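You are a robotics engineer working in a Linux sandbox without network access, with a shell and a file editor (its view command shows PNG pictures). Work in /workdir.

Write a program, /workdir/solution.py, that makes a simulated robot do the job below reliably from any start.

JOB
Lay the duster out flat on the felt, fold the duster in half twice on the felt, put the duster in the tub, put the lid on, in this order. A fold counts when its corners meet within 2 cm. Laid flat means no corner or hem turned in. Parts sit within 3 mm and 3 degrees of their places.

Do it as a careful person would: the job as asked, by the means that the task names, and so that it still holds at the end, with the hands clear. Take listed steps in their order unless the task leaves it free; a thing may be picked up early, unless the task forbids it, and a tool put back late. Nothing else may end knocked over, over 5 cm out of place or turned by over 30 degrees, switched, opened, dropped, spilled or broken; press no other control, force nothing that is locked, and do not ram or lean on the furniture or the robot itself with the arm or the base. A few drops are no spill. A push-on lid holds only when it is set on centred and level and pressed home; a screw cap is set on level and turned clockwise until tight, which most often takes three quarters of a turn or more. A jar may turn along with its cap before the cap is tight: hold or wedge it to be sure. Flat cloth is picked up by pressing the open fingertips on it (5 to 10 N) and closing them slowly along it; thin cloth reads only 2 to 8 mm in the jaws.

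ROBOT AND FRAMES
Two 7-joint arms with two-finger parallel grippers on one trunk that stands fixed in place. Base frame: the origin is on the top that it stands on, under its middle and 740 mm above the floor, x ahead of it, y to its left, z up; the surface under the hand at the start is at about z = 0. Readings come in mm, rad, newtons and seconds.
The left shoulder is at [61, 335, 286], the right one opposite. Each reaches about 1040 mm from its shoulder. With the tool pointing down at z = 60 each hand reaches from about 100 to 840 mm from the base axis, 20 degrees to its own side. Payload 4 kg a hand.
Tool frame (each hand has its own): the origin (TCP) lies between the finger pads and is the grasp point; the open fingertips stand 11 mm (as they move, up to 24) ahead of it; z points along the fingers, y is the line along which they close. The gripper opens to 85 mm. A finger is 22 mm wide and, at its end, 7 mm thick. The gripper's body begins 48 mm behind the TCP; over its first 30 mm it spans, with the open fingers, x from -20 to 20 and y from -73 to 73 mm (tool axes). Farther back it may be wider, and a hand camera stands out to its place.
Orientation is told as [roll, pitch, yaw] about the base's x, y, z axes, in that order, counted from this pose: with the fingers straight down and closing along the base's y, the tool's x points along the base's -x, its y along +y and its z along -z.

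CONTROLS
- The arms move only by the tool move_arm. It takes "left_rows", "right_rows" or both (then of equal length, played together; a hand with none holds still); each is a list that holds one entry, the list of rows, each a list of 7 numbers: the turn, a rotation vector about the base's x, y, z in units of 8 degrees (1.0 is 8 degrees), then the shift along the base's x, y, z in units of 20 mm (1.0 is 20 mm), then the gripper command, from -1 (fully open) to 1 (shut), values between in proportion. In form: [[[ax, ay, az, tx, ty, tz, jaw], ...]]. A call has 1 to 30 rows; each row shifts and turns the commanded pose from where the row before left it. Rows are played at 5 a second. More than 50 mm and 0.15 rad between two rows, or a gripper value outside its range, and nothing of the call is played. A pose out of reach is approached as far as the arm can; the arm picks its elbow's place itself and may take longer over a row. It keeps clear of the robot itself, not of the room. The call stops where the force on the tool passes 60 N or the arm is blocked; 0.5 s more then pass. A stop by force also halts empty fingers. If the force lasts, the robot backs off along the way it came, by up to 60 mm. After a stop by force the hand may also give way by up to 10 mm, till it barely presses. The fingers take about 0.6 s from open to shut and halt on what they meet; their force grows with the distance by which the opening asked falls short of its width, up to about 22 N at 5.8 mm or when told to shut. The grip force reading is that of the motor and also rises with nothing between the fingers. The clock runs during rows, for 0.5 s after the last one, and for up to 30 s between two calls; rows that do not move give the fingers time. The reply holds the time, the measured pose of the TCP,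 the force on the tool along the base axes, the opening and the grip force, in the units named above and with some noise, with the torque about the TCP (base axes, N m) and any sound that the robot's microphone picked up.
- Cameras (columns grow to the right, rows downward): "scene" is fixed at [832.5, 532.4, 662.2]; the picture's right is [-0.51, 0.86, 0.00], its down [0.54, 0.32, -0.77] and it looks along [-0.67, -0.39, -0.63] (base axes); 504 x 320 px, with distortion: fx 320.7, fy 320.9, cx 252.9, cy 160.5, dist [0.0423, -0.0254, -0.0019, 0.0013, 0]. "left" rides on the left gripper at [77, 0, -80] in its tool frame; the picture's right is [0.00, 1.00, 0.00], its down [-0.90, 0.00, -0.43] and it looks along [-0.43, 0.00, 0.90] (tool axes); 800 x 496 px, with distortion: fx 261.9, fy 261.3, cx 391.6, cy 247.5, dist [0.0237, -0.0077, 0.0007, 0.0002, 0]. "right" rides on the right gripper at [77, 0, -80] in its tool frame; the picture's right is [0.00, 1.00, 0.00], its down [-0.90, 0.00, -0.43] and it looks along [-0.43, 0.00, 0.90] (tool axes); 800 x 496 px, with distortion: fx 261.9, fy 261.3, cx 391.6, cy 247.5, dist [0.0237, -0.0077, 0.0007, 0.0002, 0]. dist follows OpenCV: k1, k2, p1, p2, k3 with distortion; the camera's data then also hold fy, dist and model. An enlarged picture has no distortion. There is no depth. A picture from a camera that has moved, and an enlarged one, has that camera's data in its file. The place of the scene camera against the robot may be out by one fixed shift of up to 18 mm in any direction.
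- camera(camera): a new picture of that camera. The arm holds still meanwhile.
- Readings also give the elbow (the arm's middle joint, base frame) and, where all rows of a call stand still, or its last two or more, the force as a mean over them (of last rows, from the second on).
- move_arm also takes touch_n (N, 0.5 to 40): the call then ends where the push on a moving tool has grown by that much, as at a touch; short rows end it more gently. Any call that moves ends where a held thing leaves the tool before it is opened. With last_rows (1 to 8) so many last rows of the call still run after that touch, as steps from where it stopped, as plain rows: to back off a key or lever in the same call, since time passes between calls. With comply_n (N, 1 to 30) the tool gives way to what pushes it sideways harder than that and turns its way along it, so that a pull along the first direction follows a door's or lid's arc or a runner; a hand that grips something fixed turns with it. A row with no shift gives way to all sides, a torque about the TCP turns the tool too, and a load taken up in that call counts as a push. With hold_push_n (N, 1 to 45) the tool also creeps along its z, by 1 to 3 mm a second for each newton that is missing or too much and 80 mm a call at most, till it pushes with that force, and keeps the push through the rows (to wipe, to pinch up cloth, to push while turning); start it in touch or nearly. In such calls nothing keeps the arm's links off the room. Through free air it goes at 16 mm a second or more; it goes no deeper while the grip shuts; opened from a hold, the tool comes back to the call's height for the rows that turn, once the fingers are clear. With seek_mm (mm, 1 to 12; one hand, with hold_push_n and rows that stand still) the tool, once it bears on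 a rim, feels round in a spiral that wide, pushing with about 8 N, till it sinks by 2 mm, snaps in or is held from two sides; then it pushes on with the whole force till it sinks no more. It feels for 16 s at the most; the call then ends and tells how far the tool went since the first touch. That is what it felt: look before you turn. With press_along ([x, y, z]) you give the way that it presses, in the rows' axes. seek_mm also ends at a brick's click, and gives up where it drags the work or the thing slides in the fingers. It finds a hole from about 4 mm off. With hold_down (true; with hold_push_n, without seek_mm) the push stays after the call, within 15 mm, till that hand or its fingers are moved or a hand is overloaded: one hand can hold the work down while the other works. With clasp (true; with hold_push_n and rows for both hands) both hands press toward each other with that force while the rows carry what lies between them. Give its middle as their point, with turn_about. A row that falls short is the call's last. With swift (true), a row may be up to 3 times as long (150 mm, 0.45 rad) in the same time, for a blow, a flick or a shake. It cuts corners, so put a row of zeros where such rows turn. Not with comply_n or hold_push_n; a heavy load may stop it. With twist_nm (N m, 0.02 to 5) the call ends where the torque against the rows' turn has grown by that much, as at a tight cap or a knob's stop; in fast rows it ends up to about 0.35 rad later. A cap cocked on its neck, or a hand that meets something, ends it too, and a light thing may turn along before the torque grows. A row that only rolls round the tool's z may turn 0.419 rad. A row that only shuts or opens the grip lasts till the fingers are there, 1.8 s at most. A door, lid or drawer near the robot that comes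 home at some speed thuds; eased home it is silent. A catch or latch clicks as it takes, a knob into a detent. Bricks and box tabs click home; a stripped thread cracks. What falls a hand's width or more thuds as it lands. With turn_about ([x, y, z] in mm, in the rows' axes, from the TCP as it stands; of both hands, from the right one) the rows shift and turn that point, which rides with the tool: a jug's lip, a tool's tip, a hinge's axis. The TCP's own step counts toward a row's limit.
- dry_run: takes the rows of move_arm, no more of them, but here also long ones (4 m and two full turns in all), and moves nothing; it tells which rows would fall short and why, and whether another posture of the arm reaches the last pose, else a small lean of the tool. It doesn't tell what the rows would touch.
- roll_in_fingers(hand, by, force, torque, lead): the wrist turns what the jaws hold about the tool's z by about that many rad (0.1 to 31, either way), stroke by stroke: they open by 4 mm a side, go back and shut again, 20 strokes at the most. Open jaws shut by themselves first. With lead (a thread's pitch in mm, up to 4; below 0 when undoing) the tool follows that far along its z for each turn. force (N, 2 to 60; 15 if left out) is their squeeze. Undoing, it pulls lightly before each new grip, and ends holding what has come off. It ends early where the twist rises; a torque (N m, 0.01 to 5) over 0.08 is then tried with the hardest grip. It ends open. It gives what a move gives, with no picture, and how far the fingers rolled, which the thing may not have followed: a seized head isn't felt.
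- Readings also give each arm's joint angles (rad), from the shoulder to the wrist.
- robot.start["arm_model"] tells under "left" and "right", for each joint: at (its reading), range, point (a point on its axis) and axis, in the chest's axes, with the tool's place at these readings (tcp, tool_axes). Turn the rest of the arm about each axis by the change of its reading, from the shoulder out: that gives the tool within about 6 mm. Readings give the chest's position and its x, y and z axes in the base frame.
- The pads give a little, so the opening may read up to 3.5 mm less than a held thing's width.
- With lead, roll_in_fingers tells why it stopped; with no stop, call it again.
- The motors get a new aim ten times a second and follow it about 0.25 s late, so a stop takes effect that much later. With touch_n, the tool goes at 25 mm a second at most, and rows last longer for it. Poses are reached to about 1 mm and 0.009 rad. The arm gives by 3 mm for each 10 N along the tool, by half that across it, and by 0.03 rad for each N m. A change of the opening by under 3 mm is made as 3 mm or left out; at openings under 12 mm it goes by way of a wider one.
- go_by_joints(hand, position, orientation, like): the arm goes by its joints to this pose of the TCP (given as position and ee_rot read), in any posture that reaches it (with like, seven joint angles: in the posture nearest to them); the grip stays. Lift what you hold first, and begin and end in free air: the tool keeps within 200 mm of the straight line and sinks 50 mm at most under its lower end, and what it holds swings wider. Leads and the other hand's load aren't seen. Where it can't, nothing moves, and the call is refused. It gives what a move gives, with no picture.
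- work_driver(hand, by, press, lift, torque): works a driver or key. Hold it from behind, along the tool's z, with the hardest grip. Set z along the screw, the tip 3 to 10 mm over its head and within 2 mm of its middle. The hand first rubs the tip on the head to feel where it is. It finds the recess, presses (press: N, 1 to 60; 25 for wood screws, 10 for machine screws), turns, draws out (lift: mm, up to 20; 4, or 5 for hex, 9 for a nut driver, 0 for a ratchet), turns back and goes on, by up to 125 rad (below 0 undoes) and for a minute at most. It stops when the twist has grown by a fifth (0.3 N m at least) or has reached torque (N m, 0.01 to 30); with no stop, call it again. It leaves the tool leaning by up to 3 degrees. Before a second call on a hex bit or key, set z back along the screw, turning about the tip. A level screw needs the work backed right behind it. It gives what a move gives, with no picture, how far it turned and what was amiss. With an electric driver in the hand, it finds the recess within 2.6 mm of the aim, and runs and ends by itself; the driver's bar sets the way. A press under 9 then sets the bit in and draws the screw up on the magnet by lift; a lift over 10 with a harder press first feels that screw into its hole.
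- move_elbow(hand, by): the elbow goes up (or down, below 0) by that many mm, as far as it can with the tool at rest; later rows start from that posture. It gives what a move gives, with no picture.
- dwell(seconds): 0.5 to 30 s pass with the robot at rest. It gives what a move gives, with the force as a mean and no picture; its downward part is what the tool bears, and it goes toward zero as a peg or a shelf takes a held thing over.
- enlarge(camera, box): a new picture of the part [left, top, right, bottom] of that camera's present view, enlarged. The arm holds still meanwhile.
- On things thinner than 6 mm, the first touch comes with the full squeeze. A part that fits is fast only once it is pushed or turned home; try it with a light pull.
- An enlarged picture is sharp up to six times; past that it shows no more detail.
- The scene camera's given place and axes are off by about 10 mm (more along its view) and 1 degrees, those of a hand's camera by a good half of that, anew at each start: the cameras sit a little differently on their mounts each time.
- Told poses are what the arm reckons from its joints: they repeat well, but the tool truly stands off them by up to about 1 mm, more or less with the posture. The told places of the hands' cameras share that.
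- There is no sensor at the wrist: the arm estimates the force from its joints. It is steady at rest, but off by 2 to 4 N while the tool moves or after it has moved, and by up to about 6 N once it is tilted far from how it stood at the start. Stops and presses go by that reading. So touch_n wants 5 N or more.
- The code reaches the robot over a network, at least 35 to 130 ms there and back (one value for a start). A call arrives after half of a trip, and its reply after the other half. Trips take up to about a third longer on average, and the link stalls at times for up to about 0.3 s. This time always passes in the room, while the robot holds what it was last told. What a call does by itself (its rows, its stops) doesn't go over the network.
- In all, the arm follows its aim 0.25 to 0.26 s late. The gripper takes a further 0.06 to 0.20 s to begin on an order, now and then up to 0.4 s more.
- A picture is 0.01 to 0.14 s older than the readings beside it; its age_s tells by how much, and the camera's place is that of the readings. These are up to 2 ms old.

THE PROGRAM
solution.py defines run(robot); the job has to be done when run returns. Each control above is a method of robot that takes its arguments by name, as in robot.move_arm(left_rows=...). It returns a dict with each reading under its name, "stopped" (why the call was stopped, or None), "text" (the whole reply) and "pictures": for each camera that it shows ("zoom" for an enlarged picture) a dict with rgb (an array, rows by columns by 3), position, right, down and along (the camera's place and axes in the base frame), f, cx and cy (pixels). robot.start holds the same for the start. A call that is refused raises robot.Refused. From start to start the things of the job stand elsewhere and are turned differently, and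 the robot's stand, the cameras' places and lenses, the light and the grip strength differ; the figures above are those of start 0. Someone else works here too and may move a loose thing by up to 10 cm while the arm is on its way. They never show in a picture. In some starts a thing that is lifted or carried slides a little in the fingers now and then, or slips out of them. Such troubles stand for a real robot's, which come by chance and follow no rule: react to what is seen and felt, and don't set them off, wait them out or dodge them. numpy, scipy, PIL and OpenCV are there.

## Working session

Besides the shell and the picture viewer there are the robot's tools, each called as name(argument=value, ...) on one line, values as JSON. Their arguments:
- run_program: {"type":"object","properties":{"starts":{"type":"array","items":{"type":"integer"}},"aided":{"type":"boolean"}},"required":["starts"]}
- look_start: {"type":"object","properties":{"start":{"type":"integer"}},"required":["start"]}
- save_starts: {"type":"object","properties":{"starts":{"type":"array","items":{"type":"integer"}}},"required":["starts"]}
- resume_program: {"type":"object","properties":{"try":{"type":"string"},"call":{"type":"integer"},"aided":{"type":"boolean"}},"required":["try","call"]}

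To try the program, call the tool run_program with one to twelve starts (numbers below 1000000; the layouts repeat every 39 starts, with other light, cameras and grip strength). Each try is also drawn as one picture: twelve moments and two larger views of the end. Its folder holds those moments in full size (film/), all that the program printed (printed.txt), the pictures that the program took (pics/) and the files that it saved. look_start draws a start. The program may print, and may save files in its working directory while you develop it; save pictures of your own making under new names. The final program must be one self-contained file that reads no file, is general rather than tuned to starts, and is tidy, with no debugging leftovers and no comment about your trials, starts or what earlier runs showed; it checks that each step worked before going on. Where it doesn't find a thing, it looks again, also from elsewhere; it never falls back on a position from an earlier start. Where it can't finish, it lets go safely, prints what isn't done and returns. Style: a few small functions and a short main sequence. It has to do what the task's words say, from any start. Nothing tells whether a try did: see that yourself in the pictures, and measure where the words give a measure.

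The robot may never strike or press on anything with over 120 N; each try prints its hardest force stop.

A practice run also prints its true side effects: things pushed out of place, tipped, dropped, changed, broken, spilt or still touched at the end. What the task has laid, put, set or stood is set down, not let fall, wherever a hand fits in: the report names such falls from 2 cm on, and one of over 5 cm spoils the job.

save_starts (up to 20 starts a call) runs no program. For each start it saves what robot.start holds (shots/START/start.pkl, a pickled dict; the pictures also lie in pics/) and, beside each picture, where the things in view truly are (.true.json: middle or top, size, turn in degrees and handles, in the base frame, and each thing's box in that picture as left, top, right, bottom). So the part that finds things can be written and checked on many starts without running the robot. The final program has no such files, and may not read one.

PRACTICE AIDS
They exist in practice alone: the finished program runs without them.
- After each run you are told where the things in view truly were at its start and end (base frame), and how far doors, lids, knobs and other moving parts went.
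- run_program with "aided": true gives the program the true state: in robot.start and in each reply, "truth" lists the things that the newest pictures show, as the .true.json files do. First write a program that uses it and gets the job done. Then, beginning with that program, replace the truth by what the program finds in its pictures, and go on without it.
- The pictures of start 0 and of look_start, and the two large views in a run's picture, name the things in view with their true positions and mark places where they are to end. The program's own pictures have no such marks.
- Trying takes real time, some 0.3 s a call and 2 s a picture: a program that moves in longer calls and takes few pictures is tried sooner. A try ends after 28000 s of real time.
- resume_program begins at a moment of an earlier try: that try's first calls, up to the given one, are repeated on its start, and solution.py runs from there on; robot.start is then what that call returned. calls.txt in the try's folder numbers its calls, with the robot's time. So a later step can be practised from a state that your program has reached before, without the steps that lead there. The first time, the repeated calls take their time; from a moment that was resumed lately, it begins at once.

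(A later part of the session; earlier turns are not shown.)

```bash
cd /workdir; wc src/*; cat src/a_head.py src/b_vision.py
```

```text
   65   360  2371 src/a_head.py
  212  1474 10931 src/b_vision.py
  201  1378 10306 src/c_motion.py
  229  1372 11785 src/d_bench.py
  415  2686 20859 src/e_cloth.py
  231  1815 12952 src/f_fold.py
  270  1861 14124 src/f_tub.py
  192   733 10574 src/z_dev.py
 1815 11679 93902 total
"""Spread the duster on the felt, fold it twice, put it in the tub and put the lid on.

Places and directions on the table are complex numbers (x + iy, mm, base frame); angles are in rad.
"""
from collections import namedtuple
from contextlib import suppress
from itertools import permutations, product

import cv2
import numpy as np
from scipy.ndimage import gaussian_filter1d, maximum_filter1d
from scipy.optimize import least_squares
from scipy.spatial.transform import Rotation

Square = namedtuple('Square', 'at axis side')
Kind = namedtuple('Kind', 'name side top edge_colour')  # edge_colour: RGB mix that rises on leaving it
Pose = namedtuple('Pose', 'at z yaw lean')  # of the shut fingertips; lean points the way they slant
Grip = namedtuple('Grip', 'at inward')  # middle between the open fingers; the line they close along
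Corner = namedtuple('Corner', 'at inward angle blunt index')
Lay = namedtuple('Lay', 'length run behind spots')  # what hangs; how far it is drawn; hands to its middle; (cost, middle, way)s
Move = namedtuple('Move', 'grips ahead lay')  # ahead points from the cloth to the side that it is held by

FELT = Kind('felt', 420, 0, (1, 0, -1))
TUB = Kind('tub', 190, 50, (0, 0, -1))
FULL_TUB = TUB._replace(name='tub with the duster')
LID = Kind('lid', 192, 10, (2, -2, 0))
SEATED_LID = LID._replace(top=53)
DUSTER_SIDE = 297
FELT_TO_WALL = 540
PATIENCE = 2400  # seconds for the work on the duster
QUARTERS = 1j ** np.arange(4)

HANDS = ('left', 'right')
OTHER = {'left': 'right', 'right': 'left'}
SHOULDER = {'left': 61 + 335j, 'right': 61 - 335j}
SHOULDER_Z, UPPER_ARM, FOREARM, WRIST_TO_TIP, TCP_TO_TIP, OPEN = 286, 421, 314, 333, 24, 85
MAST = -12 + 0j


class Hitch(Exception):
    """A step went wrong in a way that another try may mend."""


def unit(v):
    return v / abs(v)


def along(v, direction):
    return (v * np.conj(direction)).real


def xyz(at, z):
    return np.stack(np.broadcast_arrays(np.real(at), np.imag(at), z), -1).astype(float)


def grid(centre, half, step, axis=1):
    line = np.arange(-half, half + step / 2, step)
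    return centre + axis * (line[None, :] + 1j * line[:, None])


def outside(square, points):
    """How far the points lie outside the square; below zero inside it."""
    local = (points - square.at) / square.axis
    return np.maximum(abs(local.real), abs(local.imag)) - square.side / 2


# ---------------------------------------------------------------- pictures

class View:
    """A picture with its camera's geometry; `mount` corrects the camera's told place and axes."""

    def __init__(self, picture, mount=np.zeros(6)):
        self.picture, self.mount = picture, mount
        self.rgb = np.asarray(picture['rgb'], np.float32)
        self.red, self.blue, self.light = tones(self.rgb)
        self.wood = (abs(self.red) < 0.08) & (abs(self.blue) < 0.1) & (self.light > -0.35)
        self.warm = ((self.red > -0.13) | (self.rgb[..., 0] > 240)) & (self.red < 0.15) & (self.light > -1.6)

    def frame(self, mount):
        told = np.array([self.picture[k] for k in ('right', 'down', 'along')], float)
        axes = Rotation.from_rotvec(mount[3:] / 1000).as_matrix() @ told
        return np.array(self.picture['position']) + mount[:3] @ told, axes

    def eye(self):
        """The place on the table under the camera, and the camera's height."""
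        x, y, z = self.frame(self.mount)[0]
        return complex(x, y), z

    def rays(self, points, z):
        place, axes = self.frame(self.mount)
        return (xyz(points, z) - place) @ axes.T

    def landing(self, rays, z, mount):
        place, axes = self.frame(mount)
        ways = rays @ axes
        hits = place + ways * ((z - place[2]) / ways[:, 2])[:, None]
        return hits[:, 0] + 1j * hits[:, 1]

    def read(self, image, points, z):
        """The image's values at these points of the level plane z; zero where they are not in view."""
        lens, rays = self.picture, self.rays(points, z)
        x, y = (rays[..., i] / np.maximum(rays[..., 2], 1) for i in (0, 1))
        k1, k2, p1, p2 = lens.get('dist', np.zeros(5))[:4]
        r2 = x * x + y * y
        radial = 1 + k1 * r2 + k2 * r2 * r2
        u = lens['cx'] + lens['f'] * (x * radial + 2 * p1 * x * y + p2 * (r2 + 2 * x * x))
        v = lens['cy'] + lens.get('fy', lens['f']) * (y * radial + 2 * p2 * x * y + p1 * (r2 + 2 * y * y))
        u[r2 > 3.5] = -9
        return cv2.remap(np.float32(image), np.float32(u), np.float32(v), cv2.INTER_LINEAR)

    def shows(self, kind):
        """Which pixels have that thing's colour."""
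        if kind.name == 'lid':
            return self.red < -0.35
        grey = (abs(self.red + 0.19) < 0.08) & (abs(self.blue - 0.36) < 0.14)
        if kind is FELT:
            return grey & (abs(self.light + 0.5) < 0.4)
        return grey & (self.light > 0) | (kind is FULL_TUB) & self.warm & (self.blue < -0.16)


def tones(rgb):
    """Log redness, blueness and lightness of each pixel, counted from those of the wooden top."""
    log = np.log(cv2.GaussianBlur(rgb, (0, 0), 0.7) + 4)
    tone = np.dstack([log[..., 0] - log[..., 1], log[..., 2] - log[..., 1], log[..., 1]])
    sample, wood = tone[::4, ::4].reshape(-1, 3), np.array([0.19, -0.37, 5.1])
    for spread in (0.15, 0.1, 0.07):
        like = sample[(abs(sample - wood) < [spread, spread, 0.4]).all(1)]
        if len(like) > 100:
            wood = np.median(like, 0)
    return np.moveaxis(tone - wood.astype(np.float32), -1, 0)


def search(views, kind, around, radius):
    """The square of that kind that fits the views best, to some mm, or None."""
    step = 6
    points = grid(around, radius + kind.side * 0.7, step)
    votes = sum(view.read(view.shows(kind) - (1.0 * view.wood if kind is FELT else 0.5 * ~view.shows(kind)), points, kind.top)
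                for view in views)
    size, box = len(points), round(kind.side / step) | 1
    middle, found = (size - 1) / 2, []
    for degrees in range(0, 90, 2):
        turned = cv2.warpAffine(votes, cv2.getRotationMatrix2D((middle, middle), degrees, 1), (size, size))
        inner, outer = (cv2.boxFilter(turned, -1, (n, n), normalize=False, borderType=cv2.BORDER_CONSTANT)
                        for n in (box, box + 8))
        _, score, _, (col, row) = cv2.minMaxLoc(2 * inner - outer)
        axis = np.exp(1j * np.radians(degrees))
        found.append((score, Square(around + axis * step * complex(col - middle, row - middle), axis, kind.side)))
    score, square = max(found, key=lambda entry: entry[0])
    return square if score > 0.3 * box * box else None


def edge_rays(view, kind, square, span):
    """Camera rays to the colour edges near the square's sides, and the side that each belongs to."""
    offsets = np.arange(-span - 2, span + 2.1, 0.5)
    sides = np.repeat(QUARTERS, 40)
    feet = square.side * (0.5 + 1j * np.tile(np.linspace(-0.46, 0.46, 40), 4))
    points = square.at + square.axis * sides[:, None] * (feet[:, None] + offsets)
    profile = view.read(view.rgb @ np.float32(kind.edge_colour), points, kind.top)
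    in_view = view.read(view.light > -1.2, points, kind.top)[:, :len(offsets) // 2 + 4].min(1) > 0.9
    slope = gaussian_filter1d(profile, 1.5, axis=1, order=1)
    rows, peak = np.arange(len(feet)), slope[:, 3:-3].argmax(1) + 3
    before, top, after = (slope[rows, peak + k] for k in (-1, 0, 1))
    shift = 0.5 * np.clip((before - after) / np.minimum(2 * (before - 2 * top + after), -1e-6), -1, 1)
    good = in_view & (top > 3)
    return view.rays(points[rows, peak] + square.axis * sides * shift, kind.top)[good], sides[good]


def refine(views, kind, square, calibrate=False):
    """Fits the square to its edges: with its apparent size, or else with the camera's mount. None if unseen."""
    for span in (16, 7, 3):
        edges = [edge_rays(view, kind, square, span) for view in views]

        def misses(x):
            mount = x[3:] if calibrate else views[0].mount
            side = kind.side if calibrate else x[3]
            gaps = [along(view.landing(rays, kind.top, mount) - complex(*x[:2]), sides * np.exp(1j * x[2])) - side / 2
                    for view, (rays, sides) in zip(views, edges)]
            softened = np.arcsinh(np.concatenate(gaps) * 9 / span) * span / 9
            return np.r_[softened, x[3:] / 8 if calibrate else (side - kind.side) / 20]

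        start = [square.at.real, square.at.imag, np.angle(square.axis), *(views[0].mount if calibrate else [square.side])]
        fit = least_squares(misses, start, x_scale='jac')
        square = Square(complex(*fit.x[:2]), np.exp(1j * fit.x[2]), kind.side if calibrate else fit.x[3])
        for view in views if calibrate else ():
            view.mount = fit.x[3:]
    return square if (abs(fit.fun) < 0.6).sum() > 50 * len(views) else None


def locate(view, kind, around, radius):
    """The square of that kind near that place, as exactly as the view shows it, or None."""
    rough = search([view], kind, around, radius)
    return rough and (refine([view], kind, rough) or rough)


def strayed(view, kind, square):
    """Whether the view shows much of that thing beside the place where it should be."""
    points = grid(square.at, kind.side / 2 + 100, 5, square.axis)
    seen = view.read(view.shows(kind), points, 0) * view.read(view.shows(kind), points, kind.top)
    return seen[outside(square, points) > 12].sum() * 5 ** 2 > 1000


def duster_ring(views, around, radius, step, felt, tub):
    """The duster's outline on the table as points 2 mm apart, anticlockwise, or None."""
    points = grid(around, radius, step)
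    limit = np.where(outside(felt, points) < -3 * step, 0.03, -0.16)
    mask = np.zeros(points.shape, bool)
    for view in views:
        mask |= (view.read(view.blue, points, 2) < limit) & (view.read(view.warm, points, 2) > 0.5)
    if tub:
        mask &= outside(tub, points) > 0
    return ring_of(mask, points, step)


def ring_of(mask, points, step):
    """The outline of the largest patch in a mask over these points."""
    mask = cv2.morphologyEx(np.uint8(mask), cv2.MORPH_OPEN, np.ones((2, 2) if step > 3 else (3, 3)))
    contours = cv2.findContours(mask, cv2.RETR_EXTERNAL, cv2.CHAIN_APPROX_NONE)[0]
    contour = max(contours, key=cv2.contourArea, default=None)
    if contour is None or cv2.contourArea(contour) * step ** 2 < 3000:
        return None
    ring = gaussian_filter1d(points[contour[:, 0, 1], contour[:, 0, 0]], 1, mode='wrap')
    ring = ring if area(ring) > 0 else ring[::-1]
    way = np.cumsum(abs(ring - np.roll(ring, 1)))
    return np.interp(np.arange(0, way[-1], 2), way, ring, period=way[-1])


def area(ring):
    return (np.conj(ring) * np.roll(ring, -1)).imag.sum() / 2


def corners_of(ring):
    """The outline's jutting corners in their order; blunt is how much of the tip is missing."""
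    turn = np.angle((np.roll(ring, -12) - ring) / (ring - np.roll(ring, 12)))
    corners = []
    for index in np.flatnonzero((turn > 0.5) & (turn == maximum_filter1d(turn, 19, mode='wrap'))):
        near = np.roll(ring, -index)
        before, after = near[-13:-5].mean(), near[6:14].mean()
        back, forth = unit(near[-23:-15].mean() - before), unit(near[16:24].mean() - after)
        angle = np.angle(back / forth) % (2 * np.pi)
        if 0.2 < angle < 2.7:
            inward = unit(back + forth)
            tip = min(near[np.arange(-8, 9)], key=lambda point: along(point, inward))
            corners.append(Corner(tip, inward, angle, along(tip - crossing(before, back, after, forth), inward), index))
    return corners


def sides_of(ring, corners):
    """(corner, next corner, how far the outline between them strays from straight) all round."""
    for a, b in zip(corners, corners[1:] + corners[:1]):
        if a is not b:
            points = np.roll(ring, -a.index)[:(b.index - a.index) % len(ring)]
            yield a, b, abs(along(points - a.at, 1j * unit(b.at - a.at))).max()


def quad_of(ring):
    """Where the lines along the four sides of a roughly oblong outline meet, anticlockwise, a longest side first."""
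    box = cv2.boxPoints(cv2.minAreaRect(np.float32(np.c_[ring.real, ring.imag]))) @ [1, 1j]
    ends = sorted(np.argmin(abs(ring - corner)) for corner in box)
    lines = []
    for first, last in zip(ends, ends[1:] + [ends[0] + len(ring)]):
        stretch = np.take(ring, np.linspace(first, last + 1, 40).astype(int), mode='wrap')
        lines.append((stretch[5:20].mean(), stretch[20:35].mean() - stretch[5:20].mean()))
    quad = np.array([crossing(*lines[k - 1], *lines[k]) for k in range(4)])
    return np.roll(quad, -np.argmax(abs(np.roll(quad, -1) - quad)))


def crossing(point, way, other_point, other_way):
    return point + way * along(other_point - point, 1j * other_way) / (along(way, 1j * other_way) or 1e-9)


def still_there(view, ring, slack):
    """Whether the duster's outline, where the view looks down on it steeply, is still where the ring has it."""
    outward, (foot, height) = -1j * unit(np.roll(ring, -3) - np.roll(ring, 3)), view.eye()
    points = ring + outward * np.array([[-slack], [slack]])
    inner, outer = view.read(view.blue < -0.16, points, 2) > 0.5
    clear = (view.read(view.light > -1, points, 2).min(0) > 0.9) & (abs(ring - foot) < 1.1 * height)
    return ((~inner | outer) & clear).sum() <= 0.3 * clear.sum() + 5
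```

```bash
cd /workdir; cat src/c_motion.py src/d_bench.py
```

```text
# ---------------------------------------------------------------- arms

# Balls (x, y, height over the fingertips, radius) that cover a hand with its camera.
HAND_BALLS = np.array([(0, y * side, z, r) for y, z, r in ((20, 12, 10), (32, 50, 18), (44, 85, 20)) for side in (1, -1)]
                      + [(0, 0, z, 42) for z in (115, 165, 220, 275, 333)]
                      + [(-77, 0, 112, 24), (36, 0, 130, 22), (-60, 20, 195, 30), (-60, -20, 195, 30)], float)
MAST_BALLS = np.array([(-10, 0, 30, 46), (35, 0, 90, 26), (-20, 0, 90, 30), (-70, 0, 90, 26), (-110, 0, 90, 26)]
                      + [(-15 - 0.27 * z, 0, 100 + z, 20) for z in range(30, 700, 45)], float)
BASE_BALLS = np.array([(60, y, z, 48) for y in (330, -330) for z in range(30, 320, 55)], float)
JOINT_7_SENSE = {'left': -1, 'right': 1}
ANY_LEAN = [0j] + [size * np.exp(1j * way) for size in np.arange(0.15, 0.95, 0.15) for way in np.arange(12) * np.pi / 6]
SIDE_LEAN = 0.12 * np.array([0, 1, -1, 2, -2, 3, -3, 4, -4, 5, -5])
OUT = 14  # the cost from which a pose or a plan is not tried


def tilt(lean):
    return Rotation.from_rotvec([lean.imag, -lean.real, 0])


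def attitude(pose):
    return tilt(complex(pose.lean)) * Rotation.from_rotvec([0, 0, pose.yaw])


def backed_off(pose, distance):
    x, y, z = attitude(pose).apply([0, 0, distance])
    return pose._replace(at=pose.at + complex(x, y), z=pose.z + z)


def raised(poses, by):
    return {hand: pose._replace(z=pose.z + by) for hand, pose in poses.items()}


def between(a, b, share):
    return Pose(*(p + (q - p) * share for p, q in zip(a, b)))


def distance(a, b):
    return np.hypot(abs(b.at - a.at), b.z - a.z)


def bearing(hand, at):
    return np.angle(at - SHOULDER[hand])


def wound(hand, at, yaw):
    """The same yaw, wound so that it lies in the last joint's range."""
    return bearing(hand, at) - (bearing(hand, at) - yaw) % (2 * np.pi)


def arm_balls(hand, pose):
    """Balls that cover the hand and the arm with its elbow up, and how far the posture nears the arm's limits."""
    turn = attitude(pose).as_matrix()
    tip, shoulder = xyz(pose.at, pose.z), xyz(SHOULDER[hand], SHOULDER_Z)
    wrist = tip + turn[:, 2] * WRIST_TO_TIP
    out, span = complex(*(wrist - shoulder)[:2]), np.linalg.norm(wrist - shoulder)
    rise = np.arctan2(wrist[2] - SHOULDER_Z, abs(out)) + np.arccos(
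        np.clip((span ** 2 + UPPER_ARM ** 2 - FOREARM ** 2) / (2 * span * UPPER_ARM), -1, 1))
    elbow = shoulder + UPPER_ARM * xyz(unit(out) * np.cos(rise), np.sin(rise))
    bend = np.arccos((elbow - wrist) @ turn[:, 2] / np.linalg.norm(elbow - wrist))
    excess = [(span - 700) / 10, (320 - span) / 15, (bend - 1.85) / 0.06, (-UPPER_ARM * np.cos(rise) - 40) / 25,
              (abs(pose.yaw - np.angle(out) + np.pi) - 2.2) / 0.2, (abs(np.angle(out)) - 2.4) / 0.2]
    links = np.vstack([np.linspace(wrist, elbow, 6)[1:], np.linspace(elbow, shoulder, 7)[1:-1]])
    hand_part = np.c_[tip + HAND_BALLS[:, :3] @ turn.T, HAND_BALLS[:, 3]]
    return np.vstack([hand_part, np.c_[links, np.full(len(links), 46)]]), excess


def gap(a, b):
    return (np.linalg.norm(a[:, None, :3] - b[None, :, :3], axis=2) - a[:, None, 3] - b[None, :, 3]).min()


def crowding(poses):
    """The cost of the two arms being near each other or crossed."""
    if len(poses) < 2:
        return 0
    balls = [arm_balls(hand, pose)[0] for hand, pose in poses.items()]
    for arm in balls:
        arm[len(HAND_BALLS):, 3] += 20
    ways = {hand: pose.at - SHOULDER[hand] for hand, pose in poses.items()}
    crossed = all(along(SHOULDER[OTHER[hand]] - SHOULDER[hand], 1j * way) * along(poses[OTHER[hand]].at - SHOULDER[hand], 1j * way) < 0
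                  for hand, way in ways.items())
    return max(0, (25 - gap(*balls)) / 7) ** 2 + 8 * crossed


class Arms:
    """Moves the hands along paths: lists of {hand: Pose}."""

    def __init__(self, robot):
        self.robot, self.state = robot, robot.start
        self.jaws = {hand: OPEN for hand in HANDS}

    def pose(self, hand):
        turn = Rotation.from_euler('xyz', self.state[hand + '_ee_rot'])
        down = turn.apply([0, 0, -1])
        x, y, z = self.state[hand + '_position'] + TCP_TO_TIP * down
        lean = complex(*down[:2]) / np.sinc(np.arccos(np.clip(-down[2], -1, 1)) / np.pi)
        yaw = (tilt(lean).inv() * turn).as_rotvec()[2]
        near = bearing(hand, complex(x, y)) - np.pi + JOINT_7_SENSE[hand] * self.state[hand + '_joint angles'][6]
        return Pose(complex(x, y), z, near + np.angle(np.exp(1j * (yaw - near))), lean)

    def poses(self, hands=HANDS):
        return {hand: self.pose(hand) for hand in hands}

    def holds(self, hand):
        return self.jaws[hand] == 0 and self.state[hand + '_opening'] > 0.5

    def rows(self, path, step, turn):
        now, rows = self.poses({hand for stop in path for hand in stop}), {}
        for stop in path:
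            goals = {**now, **stop}
            count = max(max(distance(a, b) / step, (abs(b.yaw - a.yaw) + abs(b.lean - a.lean)) / turn)
                        for a, b in zip(now.values(), goals.values()))
            for hand in now:
                poses = [between(now[hand], goals[hand], share) for share in np.linspace(0, 1, int(count) + 2)]
                places = np.array([xyz(*backed_off(pose, TCP_TO_TIP)[:2]) for pose in poses])
                turns = [(attitude(b) * attitude(a).inv()).as_rotvec(degrees=True) for a, b in zip(poses, poses[1:])]
                rows.setdefault(hand, []).extend(
                    np.r_[t / 8, shift / 20, 1 - 2 * self.jaws[hand] / OPEN].tolist() for t, shift in zip(turns, np.diff(places, axis=0)))
            now = goals
        return rows

    def can_follow(self, path):
        for coarse in (1, 2, 4, 8):
            rows = self.rows(path, 120 * coarse, 0.5 * coarse)
            if max(map(len, rows.values())) <= 30:
                break
        try:
            reply = self.robot.dry_run(**{hand + '_rows': [some] for hand, some in rows.items()})
        except self.robot.Refused:
            return False
        return not any('fall short' in key for key in reply)

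    def play(self, rows, **options):
        """Plays the rows; tells why they were stopped, if they were."""
        for first in range(0, max(map(len, rows.values())), 30):
            self.state = self.robot.move_arm(**{hand + '_rows': [some[first:first + 30]] for hand, some in rows.items()}, **options)
            if self.state['stopped']:
                return self.state['stopped']

    def follow(self, path, step=40):
        """Follows the path to its end; cloth that only settles in the fingers does not end it."""
        holders = [hand for hand in HANDS if self.holds(hand)]
        stopped = self.play(self.rows(path, step, 0.14))
        if not all(map(self.holds, holders)):
            raise Hitch('the duster slipped out of the fingers')
        if stopped and holders and 'left the tool' in stopped:
            hand = holders[0]
            now, stops = self.pose(hand), [stop[hand] for stop in path if hand in stop]
            detours = [distance(a, now) + distance(now, b) - distance(a, b) for a, b in zip(stops, stops[1:])] + [10]
            return self.follow(path[(np.argmin(detours) + 1) % len(detours):], step)
        for hand, goal in path[-1].items():
            pose = self.pose(hand)
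            if stopped or abs(pose.at - goal.at) > 8 or abs(pose.z - goal.z) > 15 or abs(pose.yaw - goal.yaw) > 0.1:
                raise Hitch(f'the {hand} hand did not get there: {stopped}')

    def feel(self, path, step, force):
        """Follows the path until a hand feels this force; tells whether it did."""
        return bool(self.play(self.rows(path, step, 0.14), touch_n=force))

    def set_jaws(self, hands, opening):
        self.jaws.update({hand: opening for hand in hands})
        self.play({hand: [[0] * 6 + [1 - 2 * opening / OPEN]] * 2 for hand in hands})

    def rub(self, shifts, opening, force, settle):
        """Slowly sets the jaws while each hand shifts as given; with a force, the fingertips press down meanwhile."""
        change = max(abs(self.jaws[hand] - opening) for hand in shifts)
        rows, count = {}, int(change // 4.5) + 1 if change else 8
        for hand, shift in shifts.items():
            widths = np.r_[[self.jaws[hand]] * settle, np.linspace(self.jaws[hand], opening, count + 1)[1:], [opening] * 2]
            steps = np.r_[[0] * settle, [shift / count] * count, 0, 0] + 0.12 * (-1) ** np.arange(len(widths))
            rows[hand] = [[0, 0, 0, s.real / 20, s.imag / 20, 0, 1 - 2 * w / OPEN] for s, w in zip(steps + 0j, widths)]
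            self.jaws[hand] = opening
        self.play(rows, **{'hold_push_n': force} if force else {})

    def right_elbows(self, hands):
        for hand in hands:
            wrist = backed_off(self.pose(hand), WRIST_TO_TIP).at
            elbow = complex(*self.state[hand + '_elbow'][:2])
            if abs(along(elbow - SHOULDER[hand], 1j * unit(wrist - SHOULDER[hand]))) > 90:
                try:
                    self.state = self.robot.move_elbow(hand=hand, by=150)
                except self.robot.Refused:
                    pass


def air_way(hand, start, goal, height, swing):
    """Up to the height, across and down. Across is straight, or a swing round the shoulder at this share of the reach."""
    a, b = (pose._replace(z=max(pose.z, height)) for pose in (start, goal))
    way = [between(a, b, share) for share in np.linspace(0, 1, 4)]
    if swing:
        arc = np.exp(np.linspace(np.log(a.at - SHOULDER[hand]), np.log(b.at - SHOULDER[hand]), 4)) * [1, swing, swing, 1]
        way = [pose._replace(at=SHOULDER[hand] + at) for pose, at in zip(way, arc)]
    return way + [goal]


def air_paths(now, goals):
    """Paths through the air, the plainest first: the hands together, then one after the other."""
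    for orders in ([None], list(permutations(goals)) * (len(goals) > 1)):
        for swings, height, order in product(product((0, 1, 0.65), repeat=len(goals)), (130, 300), orders):
            legs = {hand: air_way(hand, now[hand], goals[hand], height, swing) for hand, swing in zip(goals, swings)}
            yield [{hand: pose} for hand in order for pose in legs[hand]] if order else [dict(zip(legs, stop)) for stop in zip(*legs.values())]


# ---------------------------------------------------------------- the workplace

class Bench:
    """What is known of the table and the things on it, and the hands that work there."""

    def __init__(self, robot):
        self.robot, self.arms = robot, Arms(robot)
        self.random = np.random.default_rng(0)
        self.mounts, self.creeps, self.last_held, self.hitches = {}, {}, [], 0
        self.felt = self.tub = self.lid = self.wall = self.duster = self.middle = self.view = self.drape = self.hem = None

    def has_time(self):
        self.arms.state = self.robot.dwell(seconds=0.5)
        return self.arms.state['t'] < PATIENCE

    def strain(self, hand, pose):
        """The cost of a pose, from the arm's limits and from nearness to things; 0 is easy."""
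        balls, excess = arm_balls(hand, pose)
        at, z, radius = balls[:, 0] + 1j * balls[:, 1], balls[:, 2], balls[:, 3]
        gaps = [gap(balls, MAST_BALLS) - 10, gap(balls[:len(HAND_BALLS)], BASE_BALLS) - 10, (z - radius)[4:].min(),
                FELT_TO_WALL - 50 - (along(at - self.felt.at, self.wall) + radius).max()]
        for thing, top in ((self.tub, TUB.top), (self.lid, LID.top)):
            if thing and outside(thing, pose.at) > -35:
                gaps.append((np.hypot(np.maximum(outside(thing, at), 0), np.maximum(z - top, 0)) - radius).min() - 14)
        return sum(max(0, e) ** 2 for e in excess + [(12 - g) / 5 for g in gaps])

    def stance(self, hand, pose, leans=ANY_LEAN, back=0):
        """(cost, pose) for the easiest of these leans, added to the pose's own and then backed off along the tool."""
        best = np.inf, pose
        for lean in leans:
            if abs(lean) ** 2 * 6 >= best[0]:
                break
            leant = backed_off(pose._replace(lean=pose.lean + lean), back)
            best = min(best, (abs(lean) ** 2 * 6 + self.strain(hand, leant), leant), key=cost_of)
        return best

    def trouble(self, path):
        """The worst strain and crowding on the way along the path."""
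        now, worst = self.arms.poses(), 0
        for stop in path:
            goal = {**now, **stop}
            for share in (0.34, 0.67, 1) if goal != now else ():
                poses = {hand: between(now[hand], goal[hand], share) for hand in HANDS}
                worst = max(worst, crowding(poses) + sum(self.strain(hand, poses[hand]) for hand in stop))
            now = goal
        return worst

    def travel(self, goals):
        """Takes the hands through the air to these poses, by a way that is clear of the room and the robot."""
        now, found = self.arms.poses(), []
        if max(self.strain(hand, goal) for hand, goal in goals.items()) > 2 * OUT:
            raise Hitch('there is no room for the arm')
        bound = max(crowding({**now, **ends}) + sum(self.strain(hand, ends[hand]) for hand in goals) for ends in (now, goals))
        for path in air_paths(now, goals):
            cost = self.trouble(path) - bound
            if cost > 1:
                found.append((cost, path))
            elif self.arms.can_follow(path):
                break
        else:
            path = next((path for cost, path in sorted(found, key=cost_of)[:5] if cost < OUT and self.arms.can_follow(path)), None)
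            if not path:
                raise Hitch('no clear way for the ' + ' and '.join(goals) + ' arm')
        self.arms.follow(path)
        self.arms.right_elbows(goals)

    def resting(self, hand, busy):
        """A pose for this hand that is over the table and out of the way of the other one's poses."""
        now, taken = self.arms.pose(hand), np.vstack([arm_balls(OTHER[hand], pose)[0] for pose in busy])

        def cost(pose):
            strain = max(self.strain(hand, stop) for stop in air_way(hand, now, pose, 130, 1)[1:])
            apart = gap(arm_balls(hand, pose)[0], taken)
            off_table = max(0, along(self.felt.at - pose.at, self.wall) - 100) / 25
            return strain + off_table + abs(pose.at - now.at) / 300 - min(abs(pose.at - busy[0].at), 450) / 60 - min(apart, 150) / 15
        places = SHOULDER[hand] + 380 * np.exp(1j * np.radians(np.arange(-105, 106, 15)))
        return min([Pose(at, 230, bearing(hand, at) - np.pi, 0j) for at in places] + [now] * int(now.z > 150), key=cost)

    def go(self, goals, then=()):
        """Takes hands to their goals, and an idle hand out of the way of these and of the path that follows."""
        for idle in set(HANDS) - set(goals):
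            rest = self.resting(idle, [stop[OTHER[idle]] for stop in (goals, *then)])
            if rest != self.arms.pose(idle):
                goals = {**goals, idle: rest}
        try:
            self.travel(goals)
        except Hitch:
            self.make_room(goals)
            self.travel(goals)

    def make_room(self, goals):
        """Takes the empty hands apart; one that finds no clear way makes a short step to where it is less cramped."""
        for hand in [hand for hand in HANDS * 2 if not self.arms.holds(hand)]:
            now, other = self.arms.pose(hand), OTHER[hand]
            try:
                self.travel({hand: self.resting(hand, [self.arms.pose(other), goals.get(other, self.arms.pose(other))])})
            except Hitch:
                steps = [now._replace(at=now.at + 80 * way, z=max(now.z, 100)) for way in np.exp(1j * np.pi / 4 * np.arange(8))]
                steps.sort(key=lambda step: self.trouble([{hand: step}]) + self.strain(hand, step) - abs(step.at - self.arms.pose(other).at) / 50)
                for step in steps[:3]:
                    if self.arms.can_follow([{hand: step}]):
                        self.arms.follow([{hand: step}], 20)
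                        break

    def outlooks(self, at, back, hands=HANDS, axis=None):
        """(cost, hand, pose) for looking down on a place, the best first."""
        found = []
        for hand, way in product(hands, (axis or self.felt.axis) * QUARTERS):
            yaw = wound(hand, at, np.angle(way))
            cost, pose = self.stance(hand, Pose(at + way * (300 - back) / 3.5, 0, yaw, 0j), back=back)
            x, y, _ = attitude(pose).apply([-77, 0, 104])
            cost += (abs(pose.at + complex(x, y) - at) / 80) ** 2 + abs(yaw - self.arms.pose(hand).yaw) / 4
            found.append((cost + abs(at - SHOULDER[hand]) / 500 + (hand not in self.mounts), hand, pose))
        return sorted(found, key=cost_of)

    def picture(self, camera, close=False):
        if close:
            picture = self.robot.enlarge(camera=camera, box=[140, 0, 660, 322])['pictures']['zoom']
        else:
            picture = self.robot.camera(camera=camera)['pictures'][camera]
        return View(picture, self.mounts.get(camera, np.zeros(6)))

    def view_from(self, outlooks, close=True):
        """A picture from the first of these outlooks that a hand gets to."""
        for _, hand, pose in outlooks[:4]:
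            self.arms.jaws[hand] = OPEN
            try:
                self.go({hand: pose})
            except Hitch:
                continue
            self.view = self.picture(hand, close)
            return self.view
        raise Hitch('no hand gets to look there')

    def all_views(self):
        return [self.picture(camera) for camera in ('scene',) + HANDS]

    def calibrate(self, hand):
        """Finds the felt exactly, and how the hand's camera sits on its mount, from views of the felt's edges."""
        views, outlooks = [], self.outlooks(self.felt.at, 380, [hand])
        ordered = sorted(outlooks[:3], key=lambda outlook: outlook[2].yaw)
        if abs(ordered[0][2].yaw - self.arms.pose(hand).yaw) > abs(ordered[-1][2].yaw - self.arms.pose(hand).yaw):
            ordered.reverse()
        for outlook in ordered:
            try:
                views.append(self.view_from([outlook], close=False))
            except Hitch:
                continue
        felt = len(views) > 1 and search(views, FELT, self.felt.at, 120)
        felt = felt and refine(views, FELT, felt, calibrate=True)
        if not felt:
            raise Hitch('the felt is not seen from above')
        self.felt, self.mounts[hand] = felt, views[0].mount
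        return views

    def look_down(self, at, back, axis=None):
        """A close view of the place from above, by a calibrated camera."""
        hand = self.outlooks(at, back, axis=axis)[0][1]
        if hand not in self.mounts:
            self.calibrate(hand)
        return self.view_from(self.outlooks(at, back, [hand], axis))

    def measure(self, kind, guess):
        """The tub's or the lid's exact place, looked for near the guess and then all over the table."""
        for _ in range(4):
            if guess:
                view = self.look_down(guess.at, 235 + kind.top, guess.axis)
                seen = search([view], kind, guess.at, 130)
                exact = seen and abs(seen.at - guess.at) < 30 and refine([view], kind, seen)
                if exact and abs(exact.side - kind.side) < 9:
                    return exact
            guess = guess and seen or search(self.all_views(), kind, self.felt.at, 550)
        raise Hitch(f'the {kind.name} is not to be seen')

    def keep_track(self, view):
        """Measures the tub or the lid anew if the view shows it away from its place."""
        for name, kind in (('tub', TUB), ('lid', LID)):
            if strayed(view, kind, getattr(self, name)):
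                with suppress(Hitch):
                    setattr(self, name, self.measure(kind, getattr(self, name)))
                    plan_lays(self)

    def outline(self):
        """The duster's outline from above; it is looked for where it was last and then all over the table."""
        for _ in range(5):
            ring = duster_ring([self.look_down(self.duster, 300)], self.duster, 330, 1.2, self.felt, self.tub)
            if ring is not None and abs(ring.mean() - self.duster) < 70:
                self.duster = ring.mean()
                self.keep_track(self.view)
                return ring
            if ring is None:
                ring = duster_ring(self.all_views(), self.felt.at, 650, 4, self.felt, self.tub)
            self.duster = self.felt.at + 300 * self.random.normal(size=2) @ [1, 1j] if ring is None else ring.mean()
        raise Hitch('the duster is not to be seen')


def cost_of(entry):
    return entry[0]


def survey(bench):
    """Looks for the things, and where one is missed, again with the cameras higher up and turned."""
    for turn in (0.6, -0.6, 1.2, 0):
        try:
            return find_things(bench)
        except Hitch:
            bench.arms.play(bench.arms.rows([{hand: pose._replace(z=330, yaw=bearing(hand, pose.at) - np.pi + turn)
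                                              for hand, pose in bench.arms.poses().items()}], 40, 0.14))
    find_things(bench)


def find_things(bench):
    """Finds the felt, the wall, the tub, the lid and the duster."""
    views = bench.all_views()
    felt = bench.felt = search(views, FELT, 300, 700)
    if not felt:
        raise Hitch('the felt is not to be seen')
    tub, lid = search(views, TUB, felt.at, 450), search(views, LID, felt.at, 550)
    # The felt lies at the table's front edge, so nothing stands beyond that side; the wall is opposite.
    standing = np.array([MAST, *SHOULDER.values()] + [thing.at for thing in (tub, lid) if thing]) - felt.at
    bench.wall = -min(felt.axis * QUARTERS, key=lambda way: along(standing, way).max())
    views += bench.calibrate(bench.outlooks((tub or felt).at, 285)[0][1])
    bench.tub = bench.measure(TUB, tub)
    bench.lid = bench.measure(LID, search(views, LID, felt.at, 550))
    ring = duster_ring(views, felt.at, 650, 4, bench.felt, bench.tub)
    bench.duster = felt.at if ring is None else ring.mean()
    plan_lays(bench)
```

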